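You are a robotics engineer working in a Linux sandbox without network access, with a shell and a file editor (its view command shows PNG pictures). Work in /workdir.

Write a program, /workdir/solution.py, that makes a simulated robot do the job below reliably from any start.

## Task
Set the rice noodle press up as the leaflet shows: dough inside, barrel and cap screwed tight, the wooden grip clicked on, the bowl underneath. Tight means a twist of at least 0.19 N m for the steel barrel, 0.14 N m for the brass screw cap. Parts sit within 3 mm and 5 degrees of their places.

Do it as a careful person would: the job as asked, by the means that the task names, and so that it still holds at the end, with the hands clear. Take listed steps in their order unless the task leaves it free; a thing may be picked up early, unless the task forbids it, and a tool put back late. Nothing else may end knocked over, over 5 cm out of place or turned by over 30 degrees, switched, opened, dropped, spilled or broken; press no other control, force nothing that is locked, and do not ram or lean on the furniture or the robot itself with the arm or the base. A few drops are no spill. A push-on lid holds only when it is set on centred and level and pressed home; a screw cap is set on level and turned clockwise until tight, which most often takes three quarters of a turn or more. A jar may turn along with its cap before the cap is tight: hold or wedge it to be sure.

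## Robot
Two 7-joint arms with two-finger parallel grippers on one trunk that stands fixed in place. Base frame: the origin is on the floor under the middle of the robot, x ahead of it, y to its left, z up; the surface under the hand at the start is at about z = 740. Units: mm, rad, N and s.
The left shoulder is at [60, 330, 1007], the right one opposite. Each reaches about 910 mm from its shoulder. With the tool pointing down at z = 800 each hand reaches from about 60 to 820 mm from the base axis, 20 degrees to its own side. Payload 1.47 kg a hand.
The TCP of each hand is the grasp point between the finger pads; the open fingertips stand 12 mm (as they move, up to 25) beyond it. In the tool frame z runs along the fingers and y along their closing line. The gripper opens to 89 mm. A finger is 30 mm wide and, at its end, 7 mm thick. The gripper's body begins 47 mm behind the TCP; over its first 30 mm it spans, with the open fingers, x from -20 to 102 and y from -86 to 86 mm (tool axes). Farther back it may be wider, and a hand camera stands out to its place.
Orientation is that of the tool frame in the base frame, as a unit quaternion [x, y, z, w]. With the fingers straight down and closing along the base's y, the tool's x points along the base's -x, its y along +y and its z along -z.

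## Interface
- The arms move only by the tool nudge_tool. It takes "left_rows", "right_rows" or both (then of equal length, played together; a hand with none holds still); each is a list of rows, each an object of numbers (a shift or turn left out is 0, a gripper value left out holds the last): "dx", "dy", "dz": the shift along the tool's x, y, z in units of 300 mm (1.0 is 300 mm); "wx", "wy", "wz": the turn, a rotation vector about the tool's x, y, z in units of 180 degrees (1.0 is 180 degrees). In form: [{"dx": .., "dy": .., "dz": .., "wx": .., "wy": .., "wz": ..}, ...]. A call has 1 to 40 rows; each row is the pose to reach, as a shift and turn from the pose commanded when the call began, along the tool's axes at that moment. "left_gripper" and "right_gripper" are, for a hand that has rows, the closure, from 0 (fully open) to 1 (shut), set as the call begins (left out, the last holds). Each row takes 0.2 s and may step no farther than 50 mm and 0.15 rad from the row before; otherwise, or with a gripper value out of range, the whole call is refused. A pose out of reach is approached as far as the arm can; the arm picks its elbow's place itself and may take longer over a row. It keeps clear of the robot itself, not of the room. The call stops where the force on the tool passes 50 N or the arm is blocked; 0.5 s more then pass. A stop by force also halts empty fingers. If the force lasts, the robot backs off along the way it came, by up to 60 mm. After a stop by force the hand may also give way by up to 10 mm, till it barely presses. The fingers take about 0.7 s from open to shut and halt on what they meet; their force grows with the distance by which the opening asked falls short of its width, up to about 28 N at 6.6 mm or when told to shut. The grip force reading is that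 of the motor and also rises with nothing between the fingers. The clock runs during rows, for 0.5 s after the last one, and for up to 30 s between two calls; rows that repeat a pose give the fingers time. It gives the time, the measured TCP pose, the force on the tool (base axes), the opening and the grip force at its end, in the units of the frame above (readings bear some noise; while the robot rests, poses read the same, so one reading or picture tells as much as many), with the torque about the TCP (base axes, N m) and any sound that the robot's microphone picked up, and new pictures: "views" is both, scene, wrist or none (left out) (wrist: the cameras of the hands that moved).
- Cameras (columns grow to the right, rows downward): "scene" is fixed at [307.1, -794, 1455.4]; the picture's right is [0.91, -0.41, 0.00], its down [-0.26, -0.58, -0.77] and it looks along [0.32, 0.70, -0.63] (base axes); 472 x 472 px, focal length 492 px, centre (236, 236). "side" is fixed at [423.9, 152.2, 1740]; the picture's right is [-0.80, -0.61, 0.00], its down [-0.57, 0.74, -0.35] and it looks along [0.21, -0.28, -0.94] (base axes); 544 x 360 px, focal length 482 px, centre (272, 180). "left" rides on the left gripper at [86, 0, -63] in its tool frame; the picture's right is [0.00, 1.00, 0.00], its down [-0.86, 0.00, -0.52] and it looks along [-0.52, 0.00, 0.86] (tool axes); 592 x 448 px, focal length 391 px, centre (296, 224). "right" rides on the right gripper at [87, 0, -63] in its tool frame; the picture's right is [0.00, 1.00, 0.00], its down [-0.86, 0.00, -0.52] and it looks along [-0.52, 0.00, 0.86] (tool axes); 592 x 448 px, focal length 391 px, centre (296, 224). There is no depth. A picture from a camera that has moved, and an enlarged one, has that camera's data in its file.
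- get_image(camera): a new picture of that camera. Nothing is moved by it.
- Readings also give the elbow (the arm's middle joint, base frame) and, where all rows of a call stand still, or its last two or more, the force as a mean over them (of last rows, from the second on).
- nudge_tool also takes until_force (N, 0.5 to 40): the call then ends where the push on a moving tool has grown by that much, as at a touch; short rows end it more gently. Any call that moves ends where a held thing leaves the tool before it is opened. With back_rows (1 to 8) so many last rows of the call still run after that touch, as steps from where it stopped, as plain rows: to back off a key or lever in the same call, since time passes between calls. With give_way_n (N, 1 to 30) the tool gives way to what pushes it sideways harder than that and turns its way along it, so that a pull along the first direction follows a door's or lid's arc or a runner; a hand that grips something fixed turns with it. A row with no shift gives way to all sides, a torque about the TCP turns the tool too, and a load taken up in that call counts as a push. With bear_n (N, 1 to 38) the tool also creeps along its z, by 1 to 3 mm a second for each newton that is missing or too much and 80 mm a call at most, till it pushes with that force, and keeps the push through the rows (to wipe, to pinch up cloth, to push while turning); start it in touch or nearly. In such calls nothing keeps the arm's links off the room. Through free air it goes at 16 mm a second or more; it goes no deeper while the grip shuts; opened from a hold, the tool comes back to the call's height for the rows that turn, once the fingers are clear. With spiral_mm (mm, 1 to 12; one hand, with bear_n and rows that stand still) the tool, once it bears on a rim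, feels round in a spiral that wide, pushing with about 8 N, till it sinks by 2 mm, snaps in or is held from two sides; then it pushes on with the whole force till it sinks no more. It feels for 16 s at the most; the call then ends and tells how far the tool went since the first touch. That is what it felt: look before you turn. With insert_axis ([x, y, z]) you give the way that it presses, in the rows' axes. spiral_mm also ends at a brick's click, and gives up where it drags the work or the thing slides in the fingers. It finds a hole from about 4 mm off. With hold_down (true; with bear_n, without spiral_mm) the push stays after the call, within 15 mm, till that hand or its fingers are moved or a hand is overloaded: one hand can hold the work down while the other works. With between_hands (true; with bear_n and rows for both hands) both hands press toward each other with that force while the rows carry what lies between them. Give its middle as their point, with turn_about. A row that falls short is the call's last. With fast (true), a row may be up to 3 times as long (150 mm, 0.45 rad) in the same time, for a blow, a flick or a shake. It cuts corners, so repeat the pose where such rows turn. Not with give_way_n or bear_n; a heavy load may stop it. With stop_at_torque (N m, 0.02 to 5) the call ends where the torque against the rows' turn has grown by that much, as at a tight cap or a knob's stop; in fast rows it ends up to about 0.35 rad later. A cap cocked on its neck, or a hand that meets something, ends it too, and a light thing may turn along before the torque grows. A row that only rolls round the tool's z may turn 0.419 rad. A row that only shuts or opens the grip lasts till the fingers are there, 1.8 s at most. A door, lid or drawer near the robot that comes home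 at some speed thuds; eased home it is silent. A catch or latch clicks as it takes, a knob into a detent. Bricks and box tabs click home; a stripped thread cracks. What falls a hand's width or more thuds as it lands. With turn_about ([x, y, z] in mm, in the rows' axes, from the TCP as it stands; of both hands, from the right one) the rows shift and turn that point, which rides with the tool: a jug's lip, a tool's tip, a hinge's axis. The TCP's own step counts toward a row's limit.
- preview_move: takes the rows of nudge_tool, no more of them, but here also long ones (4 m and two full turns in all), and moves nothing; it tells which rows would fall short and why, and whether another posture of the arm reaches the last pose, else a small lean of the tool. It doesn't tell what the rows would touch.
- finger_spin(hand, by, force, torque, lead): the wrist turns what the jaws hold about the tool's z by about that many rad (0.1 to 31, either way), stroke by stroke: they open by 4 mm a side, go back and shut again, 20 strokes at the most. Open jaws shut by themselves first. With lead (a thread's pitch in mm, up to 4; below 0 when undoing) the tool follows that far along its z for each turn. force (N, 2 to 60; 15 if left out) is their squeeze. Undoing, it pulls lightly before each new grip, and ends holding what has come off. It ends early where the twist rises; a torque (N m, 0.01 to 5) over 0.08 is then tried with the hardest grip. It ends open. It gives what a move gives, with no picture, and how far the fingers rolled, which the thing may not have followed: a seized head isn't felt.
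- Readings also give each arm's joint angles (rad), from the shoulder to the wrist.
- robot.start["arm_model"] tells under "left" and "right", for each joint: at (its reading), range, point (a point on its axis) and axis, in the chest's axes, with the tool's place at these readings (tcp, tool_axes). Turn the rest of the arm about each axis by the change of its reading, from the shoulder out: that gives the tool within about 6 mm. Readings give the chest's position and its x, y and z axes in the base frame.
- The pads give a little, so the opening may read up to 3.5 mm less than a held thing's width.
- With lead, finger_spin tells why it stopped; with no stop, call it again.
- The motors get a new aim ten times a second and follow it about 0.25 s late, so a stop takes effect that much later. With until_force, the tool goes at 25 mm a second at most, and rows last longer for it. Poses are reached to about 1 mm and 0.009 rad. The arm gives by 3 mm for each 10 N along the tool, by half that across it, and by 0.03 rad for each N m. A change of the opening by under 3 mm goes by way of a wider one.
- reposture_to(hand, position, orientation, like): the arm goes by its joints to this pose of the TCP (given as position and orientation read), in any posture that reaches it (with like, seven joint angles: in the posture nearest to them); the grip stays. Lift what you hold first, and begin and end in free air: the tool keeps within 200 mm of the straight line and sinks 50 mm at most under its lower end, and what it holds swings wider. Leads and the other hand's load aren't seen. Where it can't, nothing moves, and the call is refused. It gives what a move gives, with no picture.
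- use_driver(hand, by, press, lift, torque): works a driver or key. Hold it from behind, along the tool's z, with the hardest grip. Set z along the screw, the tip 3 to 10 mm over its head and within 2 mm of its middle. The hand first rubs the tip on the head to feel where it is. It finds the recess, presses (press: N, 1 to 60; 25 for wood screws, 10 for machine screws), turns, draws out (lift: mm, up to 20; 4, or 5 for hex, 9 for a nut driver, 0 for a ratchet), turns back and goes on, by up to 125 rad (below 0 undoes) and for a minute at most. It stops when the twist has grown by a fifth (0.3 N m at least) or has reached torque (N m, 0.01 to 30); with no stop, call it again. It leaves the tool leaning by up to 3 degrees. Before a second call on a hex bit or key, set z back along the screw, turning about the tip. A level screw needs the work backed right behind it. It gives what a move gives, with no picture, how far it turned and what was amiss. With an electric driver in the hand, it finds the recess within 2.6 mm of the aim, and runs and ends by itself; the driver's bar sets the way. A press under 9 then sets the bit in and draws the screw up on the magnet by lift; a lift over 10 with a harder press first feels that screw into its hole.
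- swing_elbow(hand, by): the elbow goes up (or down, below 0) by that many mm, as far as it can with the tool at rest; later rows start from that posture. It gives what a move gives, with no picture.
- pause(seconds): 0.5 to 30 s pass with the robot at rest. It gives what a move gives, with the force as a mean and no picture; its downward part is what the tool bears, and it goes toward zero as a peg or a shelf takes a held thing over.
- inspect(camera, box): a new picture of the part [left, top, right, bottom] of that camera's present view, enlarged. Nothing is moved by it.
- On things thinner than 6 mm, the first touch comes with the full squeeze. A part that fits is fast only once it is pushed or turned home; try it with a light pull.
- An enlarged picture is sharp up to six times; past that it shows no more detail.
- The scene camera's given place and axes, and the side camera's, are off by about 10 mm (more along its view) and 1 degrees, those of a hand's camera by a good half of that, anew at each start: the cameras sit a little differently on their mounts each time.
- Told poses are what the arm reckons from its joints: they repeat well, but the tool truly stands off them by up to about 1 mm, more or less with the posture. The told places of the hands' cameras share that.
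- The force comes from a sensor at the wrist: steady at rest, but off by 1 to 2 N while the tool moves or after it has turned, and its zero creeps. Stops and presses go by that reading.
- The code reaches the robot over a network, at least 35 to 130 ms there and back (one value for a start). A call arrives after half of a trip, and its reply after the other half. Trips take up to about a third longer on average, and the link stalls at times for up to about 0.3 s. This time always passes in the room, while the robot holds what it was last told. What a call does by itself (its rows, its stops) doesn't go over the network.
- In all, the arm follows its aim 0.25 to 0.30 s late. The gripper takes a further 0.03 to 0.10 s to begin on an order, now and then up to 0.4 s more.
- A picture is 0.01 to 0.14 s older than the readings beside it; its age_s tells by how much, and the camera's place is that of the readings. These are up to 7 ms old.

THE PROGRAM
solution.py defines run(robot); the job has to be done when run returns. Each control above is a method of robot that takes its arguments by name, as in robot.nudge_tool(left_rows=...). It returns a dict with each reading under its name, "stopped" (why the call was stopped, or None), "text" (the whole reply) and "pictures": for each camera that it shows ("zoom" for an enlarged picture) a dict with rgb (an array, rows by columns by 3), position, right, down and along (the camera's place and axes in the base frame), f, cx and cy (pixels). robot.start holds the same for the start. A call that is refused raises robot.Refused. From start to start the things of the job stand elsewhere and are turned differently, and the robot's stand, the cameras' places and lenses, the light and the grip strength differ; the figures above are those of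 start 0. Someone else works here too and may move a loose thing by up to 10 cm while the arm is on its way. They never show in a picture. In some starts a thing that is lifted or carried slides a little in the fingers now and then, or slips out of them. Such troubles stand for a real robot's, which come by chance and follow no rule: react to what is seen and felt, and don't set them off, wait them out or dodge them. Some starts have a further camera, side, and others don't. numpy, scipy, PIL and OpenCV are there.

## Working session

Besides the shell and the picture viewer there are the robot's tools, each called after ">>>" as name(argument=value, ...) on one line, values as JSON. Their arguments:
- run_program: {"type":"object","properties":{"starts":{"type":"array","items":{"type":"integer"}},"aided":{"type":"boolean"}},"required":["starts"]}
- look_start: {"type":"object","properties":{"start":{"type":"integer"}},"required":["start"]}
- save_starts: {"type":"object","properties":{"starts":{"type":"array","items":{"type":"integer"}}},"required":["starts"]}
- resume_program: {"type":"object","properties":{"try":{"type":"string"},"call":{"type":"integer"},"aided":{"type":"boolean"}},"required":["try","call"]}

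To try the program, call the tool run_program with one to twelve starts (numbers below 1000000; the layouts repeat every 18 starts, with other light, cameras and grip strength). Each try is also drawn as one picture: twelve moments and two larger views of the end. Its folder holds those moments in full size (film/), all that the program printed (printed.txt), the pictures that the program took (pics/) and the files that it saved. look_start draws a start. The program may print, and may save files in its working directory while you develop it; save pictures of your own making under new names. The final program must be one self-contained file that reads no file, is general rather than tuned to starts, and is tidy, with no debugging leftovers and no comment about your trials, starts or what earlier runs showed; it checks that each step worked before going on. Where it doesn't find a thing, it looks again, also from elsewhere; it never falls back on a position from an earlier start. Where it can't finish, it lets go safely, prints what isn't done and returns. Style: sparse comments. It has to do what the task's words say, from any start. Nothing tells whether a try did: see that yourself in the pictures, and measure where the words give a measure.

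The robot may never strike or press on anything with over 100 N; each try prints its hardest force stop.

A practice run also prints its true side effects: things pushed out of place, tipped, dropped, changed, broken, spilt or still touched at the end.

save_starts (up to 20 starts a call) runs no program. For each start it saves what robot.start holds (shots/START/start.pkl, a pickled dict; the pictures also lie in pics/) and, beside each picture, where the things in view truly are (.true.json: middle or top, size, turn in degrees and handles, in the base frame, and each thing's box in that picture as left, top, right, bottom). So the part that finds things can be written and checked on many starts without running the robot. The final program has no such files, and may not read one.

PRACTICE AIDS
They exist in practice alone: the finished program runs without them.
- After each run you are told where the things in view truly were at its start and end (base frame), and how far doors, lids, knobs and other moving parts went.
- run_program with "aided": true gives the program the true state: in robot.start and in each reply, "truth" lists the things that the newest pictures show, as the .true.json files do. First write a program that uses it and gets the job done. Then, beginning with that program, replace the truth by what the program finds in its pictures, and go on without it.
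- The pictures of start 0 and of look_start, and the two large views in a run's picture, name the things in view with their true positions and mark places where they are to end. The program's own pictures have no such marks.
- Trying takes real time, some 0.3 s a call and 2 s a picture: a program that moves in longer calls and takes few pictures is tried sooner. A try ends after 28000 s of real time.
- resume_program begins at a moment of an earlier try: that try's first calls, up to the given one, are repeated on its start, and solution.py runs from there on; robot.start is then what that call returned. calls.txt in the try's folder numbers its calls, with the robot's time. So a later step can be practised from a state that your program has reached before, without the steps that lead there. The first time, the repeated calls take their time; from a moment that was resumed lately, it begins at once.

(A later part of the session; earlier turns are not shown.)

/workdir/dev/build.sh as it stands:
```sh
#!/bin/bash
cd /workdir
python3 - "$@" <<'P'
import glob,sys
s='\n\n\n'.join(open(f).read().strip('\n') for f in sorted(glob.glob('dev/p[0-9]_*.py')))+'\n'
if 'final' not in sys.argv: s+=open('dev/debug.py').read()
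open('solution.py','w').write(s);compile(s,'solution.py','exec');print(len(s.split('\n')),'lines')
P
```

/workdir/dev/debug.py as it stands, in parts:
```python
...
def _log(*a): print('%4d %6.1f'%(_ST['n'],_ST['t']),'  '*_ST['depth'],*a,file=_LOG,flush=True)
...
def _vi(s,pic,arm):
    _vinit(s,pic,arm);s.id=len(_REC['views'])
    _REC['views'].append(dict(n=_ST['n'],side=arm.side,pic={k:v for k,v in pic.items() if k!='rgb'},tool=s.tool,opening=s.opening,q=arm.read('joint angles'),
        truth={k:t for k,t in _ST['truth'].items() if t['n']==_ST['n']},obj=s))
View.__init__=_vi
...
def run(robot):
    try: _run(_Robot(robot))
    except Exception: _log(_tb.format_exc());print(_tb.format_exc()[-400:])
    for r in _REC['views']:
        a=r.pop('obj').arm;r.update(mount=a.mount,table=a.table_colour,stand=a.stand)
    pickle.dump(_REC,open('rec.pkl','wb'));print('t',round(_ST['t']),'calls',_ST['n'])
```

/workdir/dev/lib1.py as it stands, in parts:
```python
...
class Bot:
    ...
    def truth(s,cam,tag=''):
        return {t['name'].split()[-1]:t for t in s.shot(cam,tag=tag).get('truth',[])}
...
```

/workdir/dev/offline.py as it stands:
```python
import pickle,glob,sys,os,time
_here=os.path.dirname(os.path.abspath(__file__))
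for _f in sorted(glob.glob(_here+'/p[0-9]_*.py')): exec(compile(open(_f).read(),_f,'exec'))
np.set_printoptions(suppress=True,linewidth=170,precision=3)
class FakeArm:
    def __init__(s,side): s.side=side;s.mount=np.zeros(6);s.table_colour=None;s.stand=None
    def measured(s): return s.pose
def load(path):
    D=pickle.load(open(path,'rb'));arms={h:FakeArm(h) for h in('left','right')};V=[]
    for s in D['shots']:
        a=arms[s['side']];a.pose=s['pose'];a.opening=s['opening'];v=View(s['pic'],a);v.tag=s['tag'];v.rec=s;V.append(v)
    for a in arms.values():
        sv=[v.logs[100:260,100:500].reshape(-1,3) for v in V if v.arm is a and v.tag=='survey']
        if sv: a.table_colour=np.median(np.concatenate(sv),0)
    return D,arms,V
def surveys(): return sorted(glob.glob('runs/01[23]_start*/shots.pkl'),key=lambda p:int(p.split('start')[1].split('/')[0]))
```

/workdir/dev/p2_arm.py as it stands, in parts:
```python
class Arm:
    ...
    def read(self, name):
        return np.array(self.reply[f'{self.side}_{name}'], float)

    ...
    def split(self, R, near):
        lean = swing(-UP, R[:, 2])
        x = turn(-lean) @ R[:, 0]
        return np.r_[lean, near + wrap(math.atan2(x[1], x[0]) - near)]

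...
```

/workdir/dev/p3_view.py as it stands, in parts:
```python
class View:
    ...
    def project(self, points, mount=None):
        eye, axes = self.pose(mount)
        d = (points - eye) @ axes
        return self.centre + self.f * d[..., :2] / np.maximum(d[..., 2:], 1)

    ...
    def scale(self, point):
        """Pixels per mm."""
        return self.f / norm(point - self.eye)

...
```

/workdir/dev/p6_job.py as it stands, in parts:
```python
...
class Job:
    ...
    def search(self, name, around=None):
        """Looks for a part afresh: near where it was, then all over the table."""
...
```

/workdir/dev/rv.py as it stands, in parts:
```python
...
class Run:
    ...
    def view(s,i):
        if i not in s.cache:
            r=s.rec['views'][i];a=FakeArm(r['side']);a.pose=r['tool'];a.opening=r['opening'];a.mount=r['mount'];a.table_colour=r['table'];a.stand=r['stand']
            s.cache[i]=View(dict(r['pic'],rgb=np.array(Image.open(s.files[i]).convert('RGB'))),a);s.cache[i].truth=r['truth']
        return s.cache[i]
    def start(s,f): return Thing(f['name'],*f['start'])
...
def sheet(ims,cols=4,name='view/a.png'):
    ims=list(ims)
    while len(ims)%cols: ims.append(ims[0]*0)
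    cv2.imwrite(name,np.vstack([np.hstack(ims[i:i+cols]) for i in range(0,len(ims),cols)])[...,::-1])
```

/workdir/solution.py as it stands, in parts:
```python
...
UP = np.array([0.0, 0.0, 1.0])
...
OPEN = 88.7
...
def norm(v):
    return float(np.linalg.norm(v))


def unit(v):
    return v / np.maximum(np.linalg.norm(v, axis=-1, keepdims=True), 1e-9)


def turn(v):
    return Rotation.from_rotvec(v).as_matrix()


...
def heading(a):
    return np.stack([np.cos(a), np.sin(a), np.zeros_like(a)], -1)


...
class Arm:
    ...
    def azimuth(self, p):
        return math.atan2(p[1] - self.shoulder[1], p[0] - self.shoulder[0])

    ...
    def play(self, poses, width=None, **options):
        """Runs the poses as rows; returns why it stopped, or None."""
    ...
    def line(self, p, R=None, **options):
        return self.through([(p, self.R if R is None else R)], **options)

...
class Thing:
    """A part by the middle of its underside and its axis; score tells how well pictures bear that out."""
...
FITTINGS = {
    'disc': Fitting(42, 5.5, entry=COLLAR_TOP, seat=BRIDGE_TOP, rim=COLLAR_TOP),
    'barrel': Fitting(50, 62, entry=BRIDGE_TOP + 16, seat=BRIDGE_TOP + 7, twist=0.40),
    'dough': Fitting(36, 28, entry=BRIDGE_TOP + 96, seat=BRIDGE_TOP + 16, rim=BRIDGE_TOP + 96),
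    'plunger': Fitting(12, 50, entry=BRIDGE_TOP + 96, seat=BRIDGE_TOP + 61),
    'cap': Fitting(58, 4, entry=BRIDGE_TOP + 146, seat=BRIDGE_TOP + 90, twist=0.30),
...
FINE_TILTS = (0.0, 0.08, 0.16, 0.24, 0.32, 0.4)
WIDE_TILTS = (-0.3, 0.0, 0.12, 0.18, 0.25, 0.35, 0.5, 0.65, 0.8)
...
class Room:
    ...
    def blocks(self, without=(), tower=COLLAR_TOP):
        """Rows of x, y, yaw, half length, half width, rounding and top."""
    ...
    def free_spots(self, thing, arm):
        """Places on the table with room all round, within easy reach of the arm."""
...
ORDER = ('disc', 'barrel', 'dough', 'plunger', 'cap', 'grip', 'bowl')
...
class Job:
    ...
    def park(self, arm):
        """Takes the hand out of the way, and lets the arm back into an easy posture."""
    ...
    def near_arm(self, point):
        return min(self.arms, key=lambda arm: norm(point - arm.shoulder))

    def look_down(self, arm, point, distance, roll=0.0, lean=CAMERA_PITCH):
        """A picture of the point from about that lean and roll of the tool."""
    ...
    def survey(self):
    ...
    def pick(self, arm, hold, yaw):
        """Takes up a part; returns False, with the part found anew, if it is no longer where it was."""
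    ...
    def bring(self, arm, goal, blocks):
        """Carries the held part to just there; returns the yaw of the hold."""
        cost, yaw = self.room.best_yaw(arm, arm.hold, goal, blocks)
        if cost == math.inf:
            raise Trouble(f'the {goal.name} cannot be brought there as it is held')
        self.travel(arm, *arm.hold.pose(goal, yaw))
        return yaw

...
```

```bash
cd /workdir && for s in 12 14 15; do echo == $s; tail -5 runs/018_start$s/log.txt | cut -c1-220; cat runs/018_start$s/printed.txt; ls runs/018_start$s/pics | wc -l; done; echo; tail -4 runs/017_start6/log.txt | cut -c1-200; ls -la --time-style=full-iso runs/018_start*/log.txt runs/018_start*/solution.py; sed -n 20,75p runs/018_start6/log.txt | cut -c1-220
```

```text
== 12
 115  261.6      fit pick cap s=0.80 foot [ 739.4 -193.2  740. ] d [0. 0. 0.] da 0.000 lean 0.0 | err [-0.6  0.8  0. ] prior [-0.6  0.8  0. ] tilt 0
 116  263.2    < pick True
 116  263.2    > insert R
 118  267.1      fit regauge cap s=0.75 foot [647.6   0.7 985.5] d [-1.2 -0.7 -1.3] da 0.012 lean 1.0 | err [-1.2 -0.3 -1.5] prior [-0.1  0.3 -0.2] tilt 0
 120  276.6      stop: row 38 (right hand): touch  [645.8, -2.0, 941.0] [-0.4, -0.1, 0.2] 57.7
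86
== 14
 117  251.0      fit pick cap s=0.66 foot [513.7 -30.7 740. ] d [0.  0.4 0. ] da 0.000 lean 0.0 | err [-0.3  0.3  0. ] prior [-0.3 -0.1  0. ] tilt 0
 118  252.8    < pick True
 118  252.8    > insert L
 120  256.4      fit regauge cap s=0.76 foot [649.5   0.9 985.2] d [-0.8  0.5 -1.8] da 0.012 lean 0.6 | err [-1.4  0.8 -1.8] prior [-0.7  0.4  0. ] tilt 0
 122  265.6      stop: row 38 (left hand): touch  [645.4, 3.1, 941.0] [0.0, 0.1, 0.0] 57.5
86
== 15
 118  279.7      fit regauge plunger s=0.50 foot [650.5   1.  938. ] d [0.6 0.4 1.3] da 0.012 lean 0.8 | err [0.9 0.4 1.5] prior [-0.2 -0.2  0.2] tilt 0
 121  288.5      stop: row 27 (right hand): touch  [645.4, -2.9, 960.9] [-0.1, 0.0, 1.0] 11.9
 122  288.5      fit regauge plunger s=0.39 foot [648.7  -1.5 884.3] d [-2.1 -1.3 -1.6] da 0.028 lean 1.6 | err [-1.4 -0.7 -2.2] prior [-0.3 -0.1 -0.6] tilt 0
 122  288.5    > let_go R
 123  289.6    > confirm plunger
84

 149  323.5    > let_go R
 150  324.7    > screw cap R
 150  324.7      > park R
 156  399.0      spin ['fingers rolled: 12.427', 'strokes: 7', 'stopped: the twist at the wrist rose to the torque asked for']
-rw-r--r-- 1 agent agent  8530 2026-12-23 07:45:35.889812102 +0000 runs/018_start12/log.txt
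-rw-r--r-- 1 agent agent 60119 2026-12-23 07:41:58.349930121 +0000 runs/018_start12/solution.py
-rw-r--r-- 1 agent agent 13372 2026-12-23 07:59:54.633773537 +0000 runs/018_start13/log.txt
-rw-r--r-- 1 agent agent 60119 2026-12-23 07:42:15.033379260 +0000 runs/018_start13/solution.py
-rw-r--r-- 1 agent agent  8396 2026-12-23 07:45:38.713811975 +0000 runs/018_start14/log.txt
-rw-r--r-- 1 agent agent 60119 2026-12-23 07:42:16.459007717 +0000 runs/018_start14/solution.py
-rw-r--r-- 1 agent agent  8577 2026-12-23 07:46:40.969809180 +0000 runs/018_start15/log.txt
-rw-r--r-- 1 agent agent 60119 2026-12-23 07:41:56.730494498 +0000 runs/018_start15/solution.py
-rw-r--r-- 1 agent agent 12858 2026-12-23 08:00:00.297773283 +0000 runs/018_start16/log.txt
-rw-r--r-- 1 agent agent 60119 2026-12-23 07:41:57.371606974 +0000 runs/018_start16/solution.py
-rw-r--r-- 1 agent agent 12154 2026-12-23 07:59:50.337773730 +0000 runs/018_start17/log.txt
-rw-r--r-- 1 agent agent 60119 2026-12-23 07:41:57.084028968 +0000 runs/018_start17/solution.py
-rw-r--r-- 1 agent agent 13979 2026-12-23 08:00:15.913772581 +0000 runs/018_start6/log.txt
-rw-r--r-- 1 agent agent 60119 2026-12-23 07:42:17.589128111 +0000 runs/018_start6/solution.py
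  31   76.2    > recognise [.,.,.,.] dough [330,-600] [1000,600]
  31   76.2    < recognise dough[638.6 233.1 740. ]^0 s0.91
  31   76.2  left [650.13  50.75   0.  ] [-11.45  -0.94   2.09  -0.     0.     0.  ]
  31   76.2  right [650.08  51.05   0.  ] [3.07 3.89 3.49 0.   0.   0.  ]
  31   76.2  > clear_the_way dough
  31   76.2    > plan dough[638.6 233.1 740. ]^0 s0.91 [dough[650.1  50.8 937. ]^0 s0.00] [0.00,0.08,0.16,0.24] 921.00
  31   76.2    < plan [L,hold(dough 0.16),-0.17,dough[650.1  50.8 937. ]^0 s0.00]
  31   76.2  > clear_the_way plunger
  31   76.2    > plan plunger[ 502.1 -161.4  740. ]^0 s0.85 [plunger[650.1  50.8 937. ]^0 s0.00] [0.00,0.08,0.16,0.24] 921.00
  31   76.2    < plan [L,hold(plunger 0.16),-0.87,plunger[650.1  50.8 937. ]^0 s0.00]
  31   76.2  > clear_the_way cap
  31   76.2    > plan cap[ 716.8 -224.   740. ]^0 s0.98 [cap[650.1  50.8 987. ]^0 s0.00] [0.00,0.08,0.16,0.24] 971.00
  31   76.2    < plan [R,hold(cap 0.32),0.17,cap[650.1  50.8 987. ]^0 s0.00]
  31   76.2  > clear_the_way grip
  31   76.2    > plan grip[ 724.  -121.4  740. ]^0 s1.00 [grip[650.1  50.8 987. ]^0 s0.00] [0.00,0.08,0.16,0.24] 971.00
  31   76.2    < plan [R,hold(grip 0.32),0.35,grip[650.1  50.8 987. ]^0 s0.00]
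  31   76.2  > fit_part disc
  31   76.2    > plan disc[808.6  73.2 740. ]^0 s1.00 [disc[650.1  50.8 849. ]^0 s0.00] [0.00,0.08,0.16,0.24]
  31   76.2    < plan [L,hold(disc 0.40),-0.35,disc[650.1  50.8 849. ]^0 s0.00]
  31   76.2    > pick L hold(disc 0.40) -0.35
  33   85.9      fit pick disc s=0.00 foot [805.8  68.7 740. ] d [-2.8 -4.5  0. ] da 0.000 lean 0.0 | err [57.8 12.7  0. ] prior [60.6 17.2  0. ] tilt 0
  33   85.9      > search disc [808.6  73.2 748. ]
  39   96.3        > recognise [.,.,.] disc [648.6 -86.8 580. ] [968.6 233.2 900. ]
  39   96.3        < recognise disc[732.3  51.9 740. ]^0 s1.00
  39   96.3    < pick False
  39   96.3    > plan disc[732.3  51.9 740. ]^0 s1.00 [disc[650.1  50.8 849. ]^0 s0.00] [0.00,0.08,0.16,0.24]
  39   96.3    < plan [L,hold(disc 0.08),-0.17,disc[650.1  50.8 849. ]^0 s0.00]
  39   96.3    > pick L hold(disc 0.08) -0.17
  41   99.3      fit pick disc s=0.97 foot [732.5  52.  740. ] d [0.2 0.2 0. ] da 0.000 lean 0.0 | err [0.5 0.  0. ] prior [ 0.3 -0.1  0. ] tilt 0
  47  105.3      fit pick disc s=0.87 foot [732.8  52.  740. ] d [0.4 0.  0. ] da 0.000 lean 0.0 | err [0.8 0.  0. ] prior [0.5 0.  0. ] tilt 0
  48  107.2    < pick True
  48  107.2    > insert L
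  49  109.7      stop: row 10 (left hand): the held thing left the tool  [674.7, 52.3, 880.5] [0.4, 0.4, -0.5] 0.0
  49  109.7    ! insert the left arm was stopped on its way
  49  109.7  ! fit_part the left arm was stopped on its way
  49  109.7  > recover
  50  110.5    > search disc [677.8  51.  859.3]
  56  120.5      > recognise [.,.,.] disc [ 517.8 -109.   580. ] [837.8 211.  900. ]
  56  120.5      < recognise disc[738.4  45.6 740. ]^0 s1.00
  56  120.5  > fit_part disc
  56  120.5    > plan disc[738.4  45.6 740. ]^0 s1.00 [disc[650.1  50.8 849. ]^0 s0.00] [0.00,0.08,0.16,0.24]
  56  120.5    < plan [L,hold(disc 0.16),-0.17,disc[650.1  50.8 849. ]^0 s0.00]
  56  120.5    > pick L hold(disc 0.16) -0.17
  58  123.6      fit pick disc s=0.98 foot [738.1  46.2 740. ] d [-0.3  0.6  0. ] da 0.000 lean 0.0 | err [0.1 0.2 0. ] prior [ 0.4 -0.4  0. ] tilt 0
  62  127.6      fit pick disc s=0.84 foot [738.   46.1 740. ] d [-0.1 -0.1  0. ] da 0.000 lean 0.0 | err [-0.   0.1  0. ] prior [0.1 0.2 0. ] tilt 0
  63  129.4    < pick True
  63  129.4    > insert L
  65  132.5      fit regauge disc s=0.72 foot [649.1  51.3 849.2] d [-0.5  0.3  0.2] da 0.050 lean 2.8 | err [0.4 0.2 0.2] prior [0.5 0.1 0. ] tilt 0
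  68  136.3      fit regauge disc s=0.72 foot [650.9  50.3 830.5] d [ 0.5 -0.3  0.7] da 0.037 lean 2.0 | err [0.1 0.2 0.5] prior [-0.7  0.7 -0.2] tilt 0
  68  136.3    > let_go L
  69  137.5    > confirm disc
  71  138.9      fit confirm disc s=0.68 foot [650.1  50.8 825.2] d [0.  0.  0.2] da 0.000 lean 0.0 | err [-0.9  0.8  0.2] prior [-0.9  0.8  0. ] tilt 0
  71  138.9    < confirm disc[650.1  50.8 825.2]^0 s0.68
  71  138.9  > fit_part barrel
  71  138.9    > plan barrel[494. -52. 740.]^0 s0.82 [barrel[650.1  50.8 857. ]^0 s0.00] [0.00,0.08,0.16,0.24]
  71  138.9    < plan [L,hold(barrel 0.08),-0.70,barrel[650.1  50.8 857. ]^0 s0.00]
```

```bash
cd /workdir && grep -c SLID runs/01[678]_start*/log.txt | tr '\n' ' '; echo; python3 - <<'E'
import re,glob,numpy as np
for f in sorted(glob.glob('runs/01[678]_start*/log.txt')):
    for l in open(f):
        m=re.search(r'fit regauge (\w+).*prior \[(.*?)\] tilt (\d+)',l)
        if m:
            p=np.array(m[2].split(),float)
            if abs(p[2])>1.3 or np.hypot(*p[:2])>2.2 or int(m[3])>1: print(f[5:17],l[:11],m[1],p,m[3])
E
grep -h -B3 "left the tool" runs/01[678]_start*/log.txt | grep -v "^--" | cut -c1-150; sed -n 1,12p runs/018_start6/calls.txt | cut -c1-200
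```

```text
runs/016_start0/log.txt:0 runs/016_start1/log.txt:0 runs/016_start2/log.txt:1 runs/016_start3/log.txt:0 runs/016_start4/log.txt:0 runs/016_start5/log.txt:0 runs/017_start10/log.txt:0 runs/017_start11/log.txt:0 runs/017_start2/log.txt:2 runs/017_start5/log.txt:0 runs/017_start6/log.txt:0 runs/017_start7/log.txt:0 runs/017_start8/log.txt:0 runs/017_start9/log.txt:0 runs/018_start12/log.txt:0 runs/018_start13/log.txt:0 runs/018_start14/log.txt:0 runs/018_start15/log.txt:0 runs/018_start16/log.txt:0 runs/018_start17/log.txt:0 runs/018_start6/log.txt:0 
016_start1/l  103  242.6 plunger [-1.2 -2.  -0.7] 0
016_start2/l   45  110.6 grip [ 2.1  1.1 -0. ] 1
016_start2/l  105  280.1 dough [-3.   1.9  1.1] 179
016_start4/l   62  139.0 disc [2.4 0.4 0.4] 0
016_start4/l   74  156.8 barrel [ 2.3 -0.6 -0.8] 0
017_start2/l  121  311.4 dough [-1.9 -0.6  2.6] 180
017_start2/l  140  347.9 dough [ 0.6 -0.2  0.4] 180
017_start2/l  143  354.1 dough [-0.   0.3 -0.3] 180
017_start2/l  175  417.5 cap [0.9 0.7 3.7] 0
017_start5/l   69  143.6 disc [-0.9  1.5 -1.6] 1
018_start15/  101  256.9 dough [1.5 0.2 0.8] 2
018_start15/  106  264.9 dough [1.  0.2 0.8] 2
  40   95.9      < pick True
  40   95.9      > set_down L plunger[500.  40. 740.]^0 s0.00
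  40   95.9        > bring L plunger[500.  40. 760.]^0 s0.00 R
  41   98.1          stop: stopped in row 8 (left hand): the held thing left the tool; the commanded pose is now the measured one  [670.6, 25.6, 925.4
  41   98.1        ! bring the left arm did not get there (stopped in row 8 (left hand): the held thing left the tool; the commanded pose is now the m
  41   98.1      ! set_down the left arm did not get there (stopped in row 8 (left hand): the held thing left the tool; the commanded pose is now the 
  41   98.1    ! shift_aside the left arm did not get there (stopped in row 8 (left hand): the held thing left the tool; the commanded pose is now the
  41   98.1  ! clear_the_way the left arm did not get there (stopped in row 8 (left hand): the held thing left the tool; the commanded pose is now the
  55  134.6      fit pick disc s=0.86 foot [459.6 243.9 740. ] d [-0.4  0.4  0. ] da 0.000 lean 0.0 | err [-1.4 -0.1  0. ] prior [-1.  -0.4  0. ] tilt
  56  136.4    < pick True
  56  136.4    > insert L
  57  138.8      stop: row 9 (left hand): the held thing left the tool  [540.9, 136.1, 831.0] [-0.1, -0.5, -0.1] 0.0
  36   92.0        fit pick plunger s=0.78 foot [711.2  20.9 740. ] d [-0.4  0.   0. ] da 0.000 lean 0.0 | err [0.2 1.9 0.5] prior [0.5 1.9 0.5] tilt 
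  37   93.2      < pick True
  37   93.2      > set_down L plunger[500.  40. 740.]^0 s0.00
  38   95.4        stop: row 8 (left hand): the held thing left the tool  [680.0, 24.1, 926.7] [-0.9, 1.4, -0.4] 0.0
  85  164.4      fit pick barrel s=0.71 foot [695.4 341.  740. ] d [-0.6 -0.4  0. ] da 0.000 lean 0.0 | err [-0.6  2.   0.5] prior [0.  2.4 0.5] tilt 
  86  166.4    < pick True
  86  166.4    > insert L
  87  169.6      stop: row 13 (left hand): the held thing left the tool  [662.4, 109.8, 938.4] [1.1, -0.6, 0.6] 0.0
 124  281.4      fit pick cap s=0.75 foot [ 716.7 -223.2  740. ] d [-0.4  0.   0. ] da 0.000 lean 0.0 | err [0.7 0.8 0. ] prior [1.1 0.8 0. ] tilt 0
 125  283.1    < pick True
 125  283.1    > insert R
 126  285.7      stop: row 10 (right hand): the held thing left the tool  [682.2, -104.6, 911.3] [-0.2, 1.6, 1.8] 0.0
  40   93.3      fit pick disc s=0.80 foot [749.6 331.1 740. ] d [ 0.5 -0.1  0. ] da 0.000 lean 0.0 | err [ 0.6 -0.9  0. ] prior [ 0.1 -0.8  0. ] tilt
  41   94.9    < pick True
  41   94.9    > insert L
  42   97.8      stop: row 11 (left hand): the held thing left the tool thud [646.0, 300.6, 878.4] [-0.2, -0.2, -0.1] 0.0
  80  215.7      fit pick dough s=0.99 foot [793.   59.8 740. ] d [0.4 0.2 0. ] da 0.000 lean 0.0 | err [-0.   0.8  0.5] prior [-0.4  0.6  0.5] tilt 0
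  81  217.1    < pick True
  81  217.1    > insert L
  82  219.2      stop: row 8 (left hand): the held thing left the tool  [757.9, 54.3, 931.3] [-0.8, -0.7, -2.4] 0.0
  47  105.3      fit pick disc s=0.87 foot [732.8  52.  740. ] d [0.4 0.  0. ] da 0.000 lean 0.0 | err [0.8 0.  0. ] prior [0.5 0.  0. ] tilt 0
  48  107.2    < pick True
  48  107.2    > insert L
  49  109.7      stop: row 10 (left hand): the held thing left the tool  [674.7, 52.3, 880.5] [0.4, 0.4, -0.5] 0.0
1 6.0 s nudge_tool
2 7.5 s nudge_tool
3 13.5 s nudge_tool
4 16.7 s nudge_tool
5 20.2 s nudge_tool
6 20.3 s get_image
7 23.1 s nudge_tool
8 23.2 s get_image
9 27.6 s nudge_tool
10 31.1 s nudge_tool
11 31.1 s get_image
12 34.0 s nudge_tool
```

View /workdir/runs/018_start13/film.png

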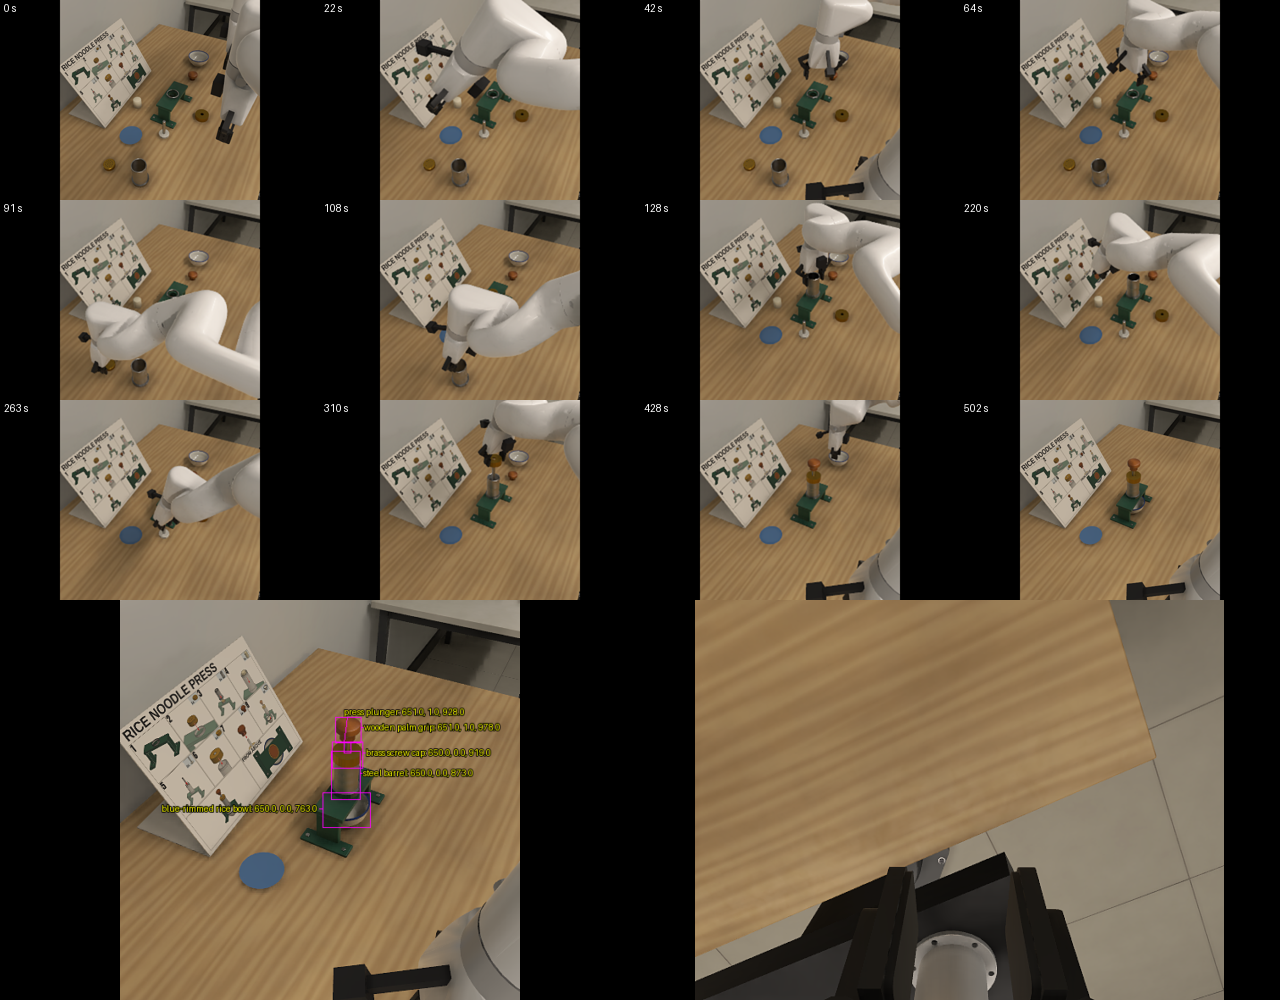

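```bash
cd /workdir && sed -n '/ 168 /,/ 182 /p' runs/017_start2/log.txt | cut -c1-200; python3 - <<'E'
import pickle
r=pickle.load(open('runs/017_start5/rec.pkl','rb'))
for v in r['views'][-6:]:
    if 'barrel' in v['truth']: print(v['truth']['barrel']);break
print(r['calls'][-1][3][:1500])
E
ls -S runs/017_start5/pics | head -3; du -sh runs; df -h . | tail -1
```

```text
 168  405.6      fit pick cap s=0.65 foot [ 596.2 -262.6  740. ] d [0.8 0.  0. ] da 0.000 lean 0.0 | err [0.2 0.4 0. ] prior [-0.6  0.4  0. ] tilt 0
 172  410.9      fit pick cap s=0.69 foot [ 596.5 -262.6  740. ] d [0.4 0.  0. ] da 0.000 lean 0.0 | err [0.5 0.4 0. ] prior [0.2 0.4 0. ] tilt 0
 173  413.2    < pick True
 173  413.2    > insert R
 175  417.5      fit regauge cap s=0.70 foot [648.3  -0.3 981.1] d [-1.6 -1.  -5.6] da 0.012 lean 0.8 | err [-0.6 -0.2 -1.9] prior [0.9 0.7 3.7] tilt 0
 175  417.5      SLID [-0.9 -0.7 -3.7] 0
 179  430.4      stop: row 38 (right hand): touch  [646.8, -1.7, 944.5] [-0.1, 0.1, 0.2] 58.1
 180  430.4      fit regauge cap s=0.55 foot [649.4  -0.2 913.2] d [-0.8 -0.5 -1.3] da 0.006 lean 0.2 | err [-0.7 -0.3 -1.8] prior [ 0.2  0.2 -0.5] tilt 0
 180  430.4    > let_go R
 181  432.1    > screw cap R
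 185  495.2      spin ['fingers rolled: 12.497', 'strokes: 7', 'stopped: the twist at the wrist rose to the torque asked for']
 186  496.3    < screw .
 186  496.3    > confirm cap
 188  498.8      fit confirm cap s=0.51 foot [650.2   0.  908. ] d [ 0.  0. -1.] da 0.000 lean 0.0 | err [ 0.2  0.  -1. ] prior [0.2 0.  0. ] tilt 0
 188  498.8    < confirm cap[650.2   0.  908. ]^0 s0.51
 188  498.8  > fit_part grip
 188  498.8    > plan grip[499.8  -0.1 740. ]^0 s1.00 [grip[649.2  -0.1 987. ]^0 s0.00] [0.00,0.08,0.16,0.24]
 188  498.8    < plan [L,hold(grip 0.24),-0.70,grip[649.2  -0.1 987. ]^0 s0.00]
 188  498.8    > pick L hold(grip 0.24) -0.70
 188  498.8      > park R
 192  511.4      fit pick grip s=1.00 foot [497.3  -0.3 740. ] d [-2.5 -0.2  0. ] da 0.000 lean 0.0 | err [-1.7 -0.3  0. ] prior [ 0.8 -0.1  0. ] tilt 0
 196  517.0      fit pick grip s=0.94 foot [497.6  -0.7 740. ] d [ 0.3 -0.4  0. ] da 0.000 lean 0.0 | err [-1.4 -0.7  0. ] prior [-1.7 -0.3  0. ] tilt 0
 197  519.3    < pick True
 197  519.3    > insert L
 199  523.2      fit regauge grip s=0.94 foot [650.   -0.3 987.7] d [ 0.4 -0.2 -0.1] da 0.050 lean 2.9 | err [-0.9  0.1 -0.3] prior [-0.5 -0.2 -0.2] tilt 0
 203  532.0      stop: row 16 (left hand): touch snap [644.6, 2.8, 998.3] [0.2, 0.3, -0.1] 47.7
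 205  533.4      fit regauge grip s=0.89 foot [649.1  -0.5 959.4] d [ 0.4 -0.2  0.2] da 0.037 lean 2.2 | err [-1.5 -1.2  0.4] prior [-1.3 -1.4  0.2] tilt 0
 205  533.4    > let_go L
 206  535.6    > confirm grip
 208  537.5      fit confirm grip s=0.80 foot [649.2  -0.1 961.8] d [0.  0.  2.8] da 0.000 lean 0.0 | err [ 0.2 -1.1  2.8] prior [ 0.2 -1.1  0. ] tilt 0
 208  537.5    < confirm grip[649.2  -0.1 961.8]^0 s0.80
 208  537.5  > place_bowl bowl
 208  537.5    > plan bowl[ 623.4 -448.   740. ]^0 s0.91 [bowl[520.2   0.2 740. ]^0 s0.00] [-0.30,0.00,0.12,0.18]
 208  537.5    < plan [R,hold(bowl -0.00),1.40,bowl[520.2   0.2 740. ]^0 s0.00]
 208  537.5    > pick R hold(bowl -0.00) 1.40
 208  537.5      > park L
 212  549.0      fit pick bowl s=0.88 foot [ 624. -448.  740.] d [0.6 0.  0. ] da 0.000 lean 0.0 | err [ 0.  -1.   0.5] prior [-0.6 -1.   0.5] tilt 0
 216  554.3      fit pick bowl s=0.77 foot [ 624.4 -447.6  740. ] d [0.4 0.4 0. ] da 0.000 lean 0.0 | err [ 0.4 -0.6  0.5] prior [ 0.  -1.   0.5] tilt 0
 217  556.0    < pick True
 217  556.0    > set_down R bowl[520.2   0.2 740. ]^0 s0.00
 220  565.8      stop: row 9 (right hand): touch  [488.6, 37.6, 798.4] [0.0, 0.0, -0.8] 6.3
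 220  565.8      > let_go R
 223  568.9      fit set_down bowl s=0.88 foot [519.2   0.9 740. ] d [-1.6  1.6  0. ] da 0.000 lean 0.0 | err [ 0.2 -0.1  0.5] prior [ 1.8 -1.6  0.5] tilt 0
 223  568.9    > slide_bowl
 223  568.9      > park R
 231  591.8      fit slide_bowl bowl s=0.94 foot [591.2   0.3 740. ] d [2.  0.5 0. ] da 0.000 lean 0.0 | err [0.2 1.3 0.5] prior [-1.8  0.8  0.5] tilt 0
 237  601.4      fit slide_bowl bowl s=0.90 foot [639.4   0.4 740. ] d [2.2 0.5 0. ] da 0.000 lean 0.0 | err [0.4 0.4 0.5] prior [-1.8 -0.1  0.5] tilt 0
 241  606.9      fit slide_bowl bowl s=0.99 foot [645.4  -0.4 740. ] d [-0.8 -0.2  0. ] da 0.000 lean 0.0 | err [0.4 0.6 0.5] prior [1.2 0.9 0.5] tilt 0
 246  613.5      fit slide_bowl bowl s=0.95 foot [649.2   0.  740. ] d [0.  0.1 0. ] da 0.000 lean 0.0 | err [0.2 1.  0.5] prior [0.2 0.9 0.5] tilt 0
 248  616.4      fit slide_bowl bowl s=0.00 foot [649.2   0.  740. ] d [0. 0. 0.] da 0.000 lean 0.0 | err [0.2 1.  0.5] prior [0.2 1.  0.5] tilt 0
 248  616.4  > park L
{'name': 'steel barrel', 'centre': [610.0, 170.0, 768.0], 'size': [60.0, 60.0, 95.0], 'yaw': -82.0, 'tilt': 93, 'foot_top_z': [729.0, 807.0], 'n': 100}
t: 215.9
left_position: [341.1, 480.0, 1059.9]
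left_orientation: [0.97, 0.22, 0.101, -0.022]
left_ft_force: [-0.4, 0.0, -0.1]
left_wrist_torque: [0.01, -0.06, -0.01]
left_opening: 88.8
left_gripper_force: 0.1
left_joint angles: [0.195, -0.85, -0.469, 2.431, -0.417, 1.312, 0.354]
left_elbow: [-121.0, 390.0, 1235.8]
right_position: [340.2, -479.4, 1060.8]
right_orientation: [0.97, -0.221, 0.097, 0.021]
right_ft_force: [0.4, -0.7, 1.6]
right_wrist_torque: [0.14, 0.13, 0.0]
right_opening: 88.8
right_gripper_force: 0.1
right_joint angles: [0.272, -0.874, -0.51, 2.419, -0.459, 1.347, 0.401]
right_elbow: [-120.9, -407.1, 1229.9]
right joints allow a turn about the tool's z of: [4.363, -4.363]
chest position: [0.0, -0.0, 1007.0]
chest axes: [[1.0, 0.0, 0.0], [0.0, 1.0, 0.0], [0.0, 0.0, 1.0]]
124_left.png
040_left.png
117_left.png
980M	runs
/dev/vda        252G  2.4G   79G   3% /
```

```bash
cd /workdir && cat > /tmp/a.py <<'E'
exec(open('/workdir/dev/rv.py').read())
ims=[]
for path in ('runs/017_start5','runs/017_start8'):
    r=Run(path);n=len(r.rec['views'])
    for i in range(n-7,n):
        v=r.view(i);k='barrel' if '5' in path[-1] else 'disc'
        if k in v.truth:
            c=np.array(v.truth[k]['centre']);print(path,i,v.truth[k]['centre'],v.truth[k]['tilt'])
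            u=v.project(c);half=v.scale(c)*75;kk=200/half
            ims.append(cv2.warpAffine((255*(v.rgb/255)**.7).astype(np.uint8),np.array([[kk,0,200-kk*u[0]],[0,kk,200-kk*u[1]]]),(400,400),flags=cv2.INTER_CUBIC))
sheet(ims[:4]+ims[-4:],4)
E
python3 /tmp/a.py
```

```text
runs/017_start5 32 [610.0, 170.0, 768.0] 93
runs/017_start5 33 [610.0, 170.0, 768.0] 93
runs/017_start5 34 [610.0, 170.0, 768.0] 93
runs/017_start5 35 [610.0, 170.0, 768.0] 93
runs/017_start5 36 [610.0, 170.0, 768.0] 93
runs/017_start5 37 [610.0, 170.0, 768.0] 93
runs/017_start5 38 [610.0, 170.0, 768.0] 93
runs/017_start8 10 [749.0, 332.0, 748.0] 0
runs/017_start8 11 [749.0, 332.0, 748.0] 0
runs/017_start8 12 [749.0, 332.0, 748.0] 0
runs/017_start8 13 [749.0, 332.0, 748.0] 0
runs/017_start8 14 [706.0, 358.0, 753.0] 16
runs/017_start8 15 [706.0, 358.0, 753.0] 16
runs/017_start8 16 [706.0, 358.0, 753.0] 16
```

View /workdir/view/a.png

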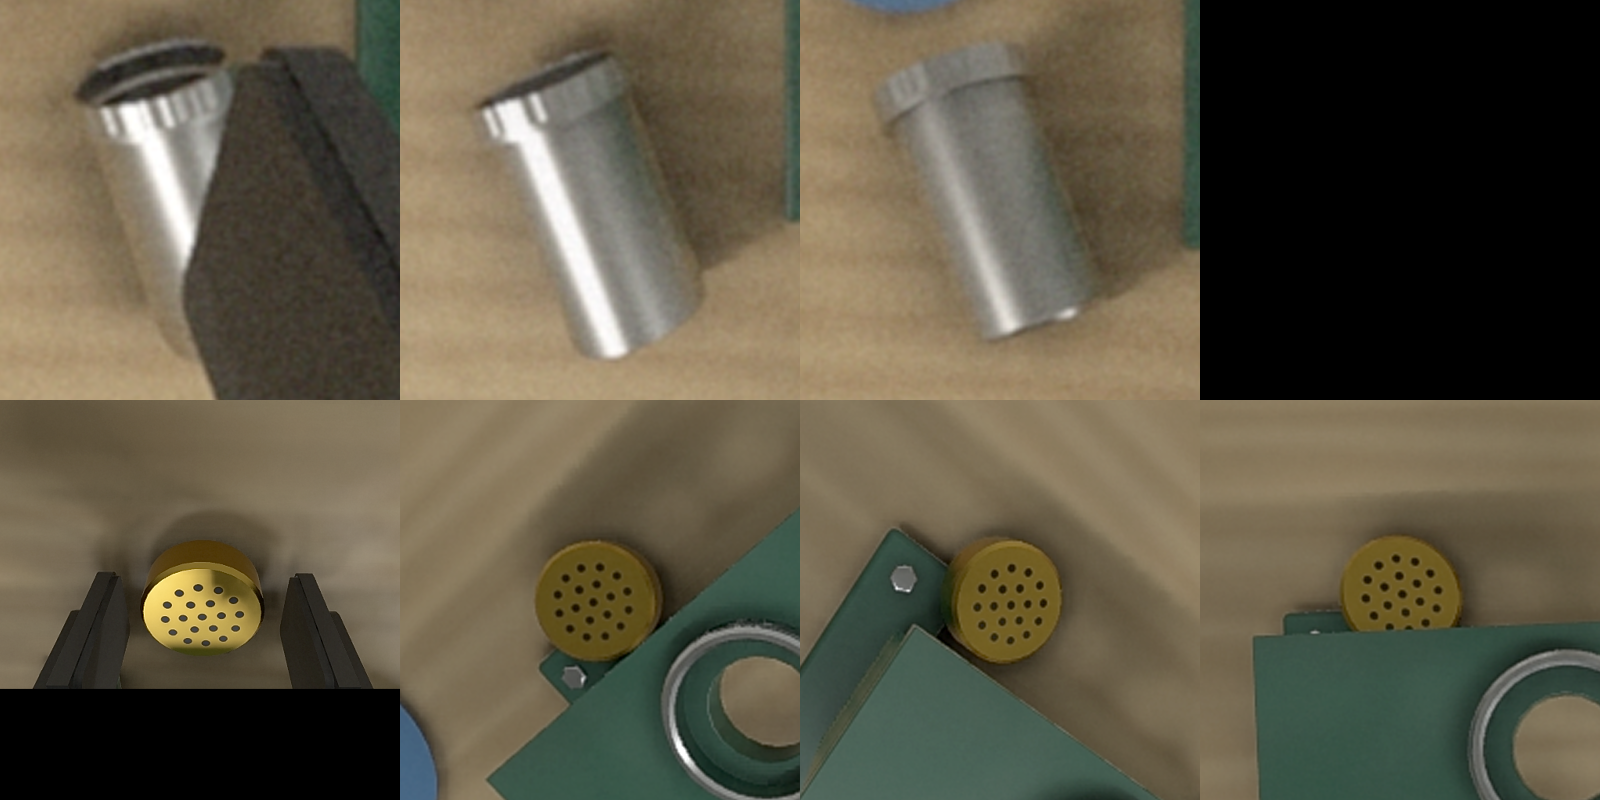

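```bash
cd /workdir && python3 - <<'E'
s=open('dev/debug.py').read()
s=s.replace("if t['n']==_ST['n']},obj=s))","if t['n']==_ST['n']},obj=arm))").replace("a=r.pop('obj').arm;","a=r.pop('obj');")
open('dev/debug.py','w').write(s)
E
cat > dev/e_drop.py <<'E'

def _drops(robot):
    job=Job(robot);job.survey();rng=np.random.default_rng(int(abs(robot.start['left_position'][0])*100))
    _REC['drops']=[];_REC['stand']=job.room.stand;_REC['leaflet']=job.room.leaflet
    for name in rng.permutation(ORDER):
        try:
            th=job.things.get(name)
            if th is None: continue
            goal=Thing(name,np.r_[job.room.stand[:2],FITTINGS[name].entry+16 if name!='bowl' else 870],UP)
            plan=job.plan(th,[goal],FINE_TILTS) or job.plan(th,job.room.free_spots(th,job.near_arm(th.foot)),WIDE_TILTS)
            if not plan or not job.pick(*plan[:3]): continue
            arm=plan[0];mode=rng.random()
            if mode<0.45 or name=='bowl':
                d=th.foot-goal.foot;d[2]=0
                at=goal.foot+unit(d)*min(norm(d),rng.uniform(5,90));at[2]=max(860,min(goal.foot[2],930))
                job.bring(arm,replace(goal,foot=at),job.room.blocks([name]))
            else:
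                spot=job.room.free_spots(th,arm)[0]
                job.bring(arm,replace(spot,foot=spot.foot+UP*100),job.room.blocks([name]))
                a=arm.azimuth(arm.p);arm.line(arm.p,turn(np.cross(heading(a),UP)*rng.uniform(0.6,1.3))@arm.R)
            arm.play([(arm.p,arm.R)]*4,OPEN);arm.hold=None;job.things.pop(name)
            job.park(arm);robot.pause(seconds=2);robot.get_image(camera='scene')
            t=_ST['truth'][name]
            if t['n']!=_ST['n']: _log('unseen');t=dict(t,centre=[*job.room.stand[:2],780])
            c=np.array(t['centre']);_log('DROP',name,'%.2f'%mode,c,t['tilt'])
            if c[2]<700: continue
            job.things[name]=Thing(name,np.r_[c[:2],c[2]-25],UP)
            arm=job.near_arm(c);pt=c+np.r_[rng.normal(0,15,2),0]
            vs=[job.look_down(arm,pt,280,roll,lean) for roll,lean in((1.5,0.1),(0,0.1),(-1.5,0.1),(0,0.9))]
            _REC['drops'].append(dict(name=name,views=[v.id for v in vs],others={k:(x.foot,x.axis) for k,x in job.things.items() if k!=name},truth=_ST['truth'][name]))
        except Trouble as e:
            _log('trouble',e)
            if job.working: job.working.hold=None
_run=_drops
E
dev/build.sh && cat dev/e_drop.py >> solution.py && rm -rf runs/018_start1[245]
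```

```text
1279 lines
```

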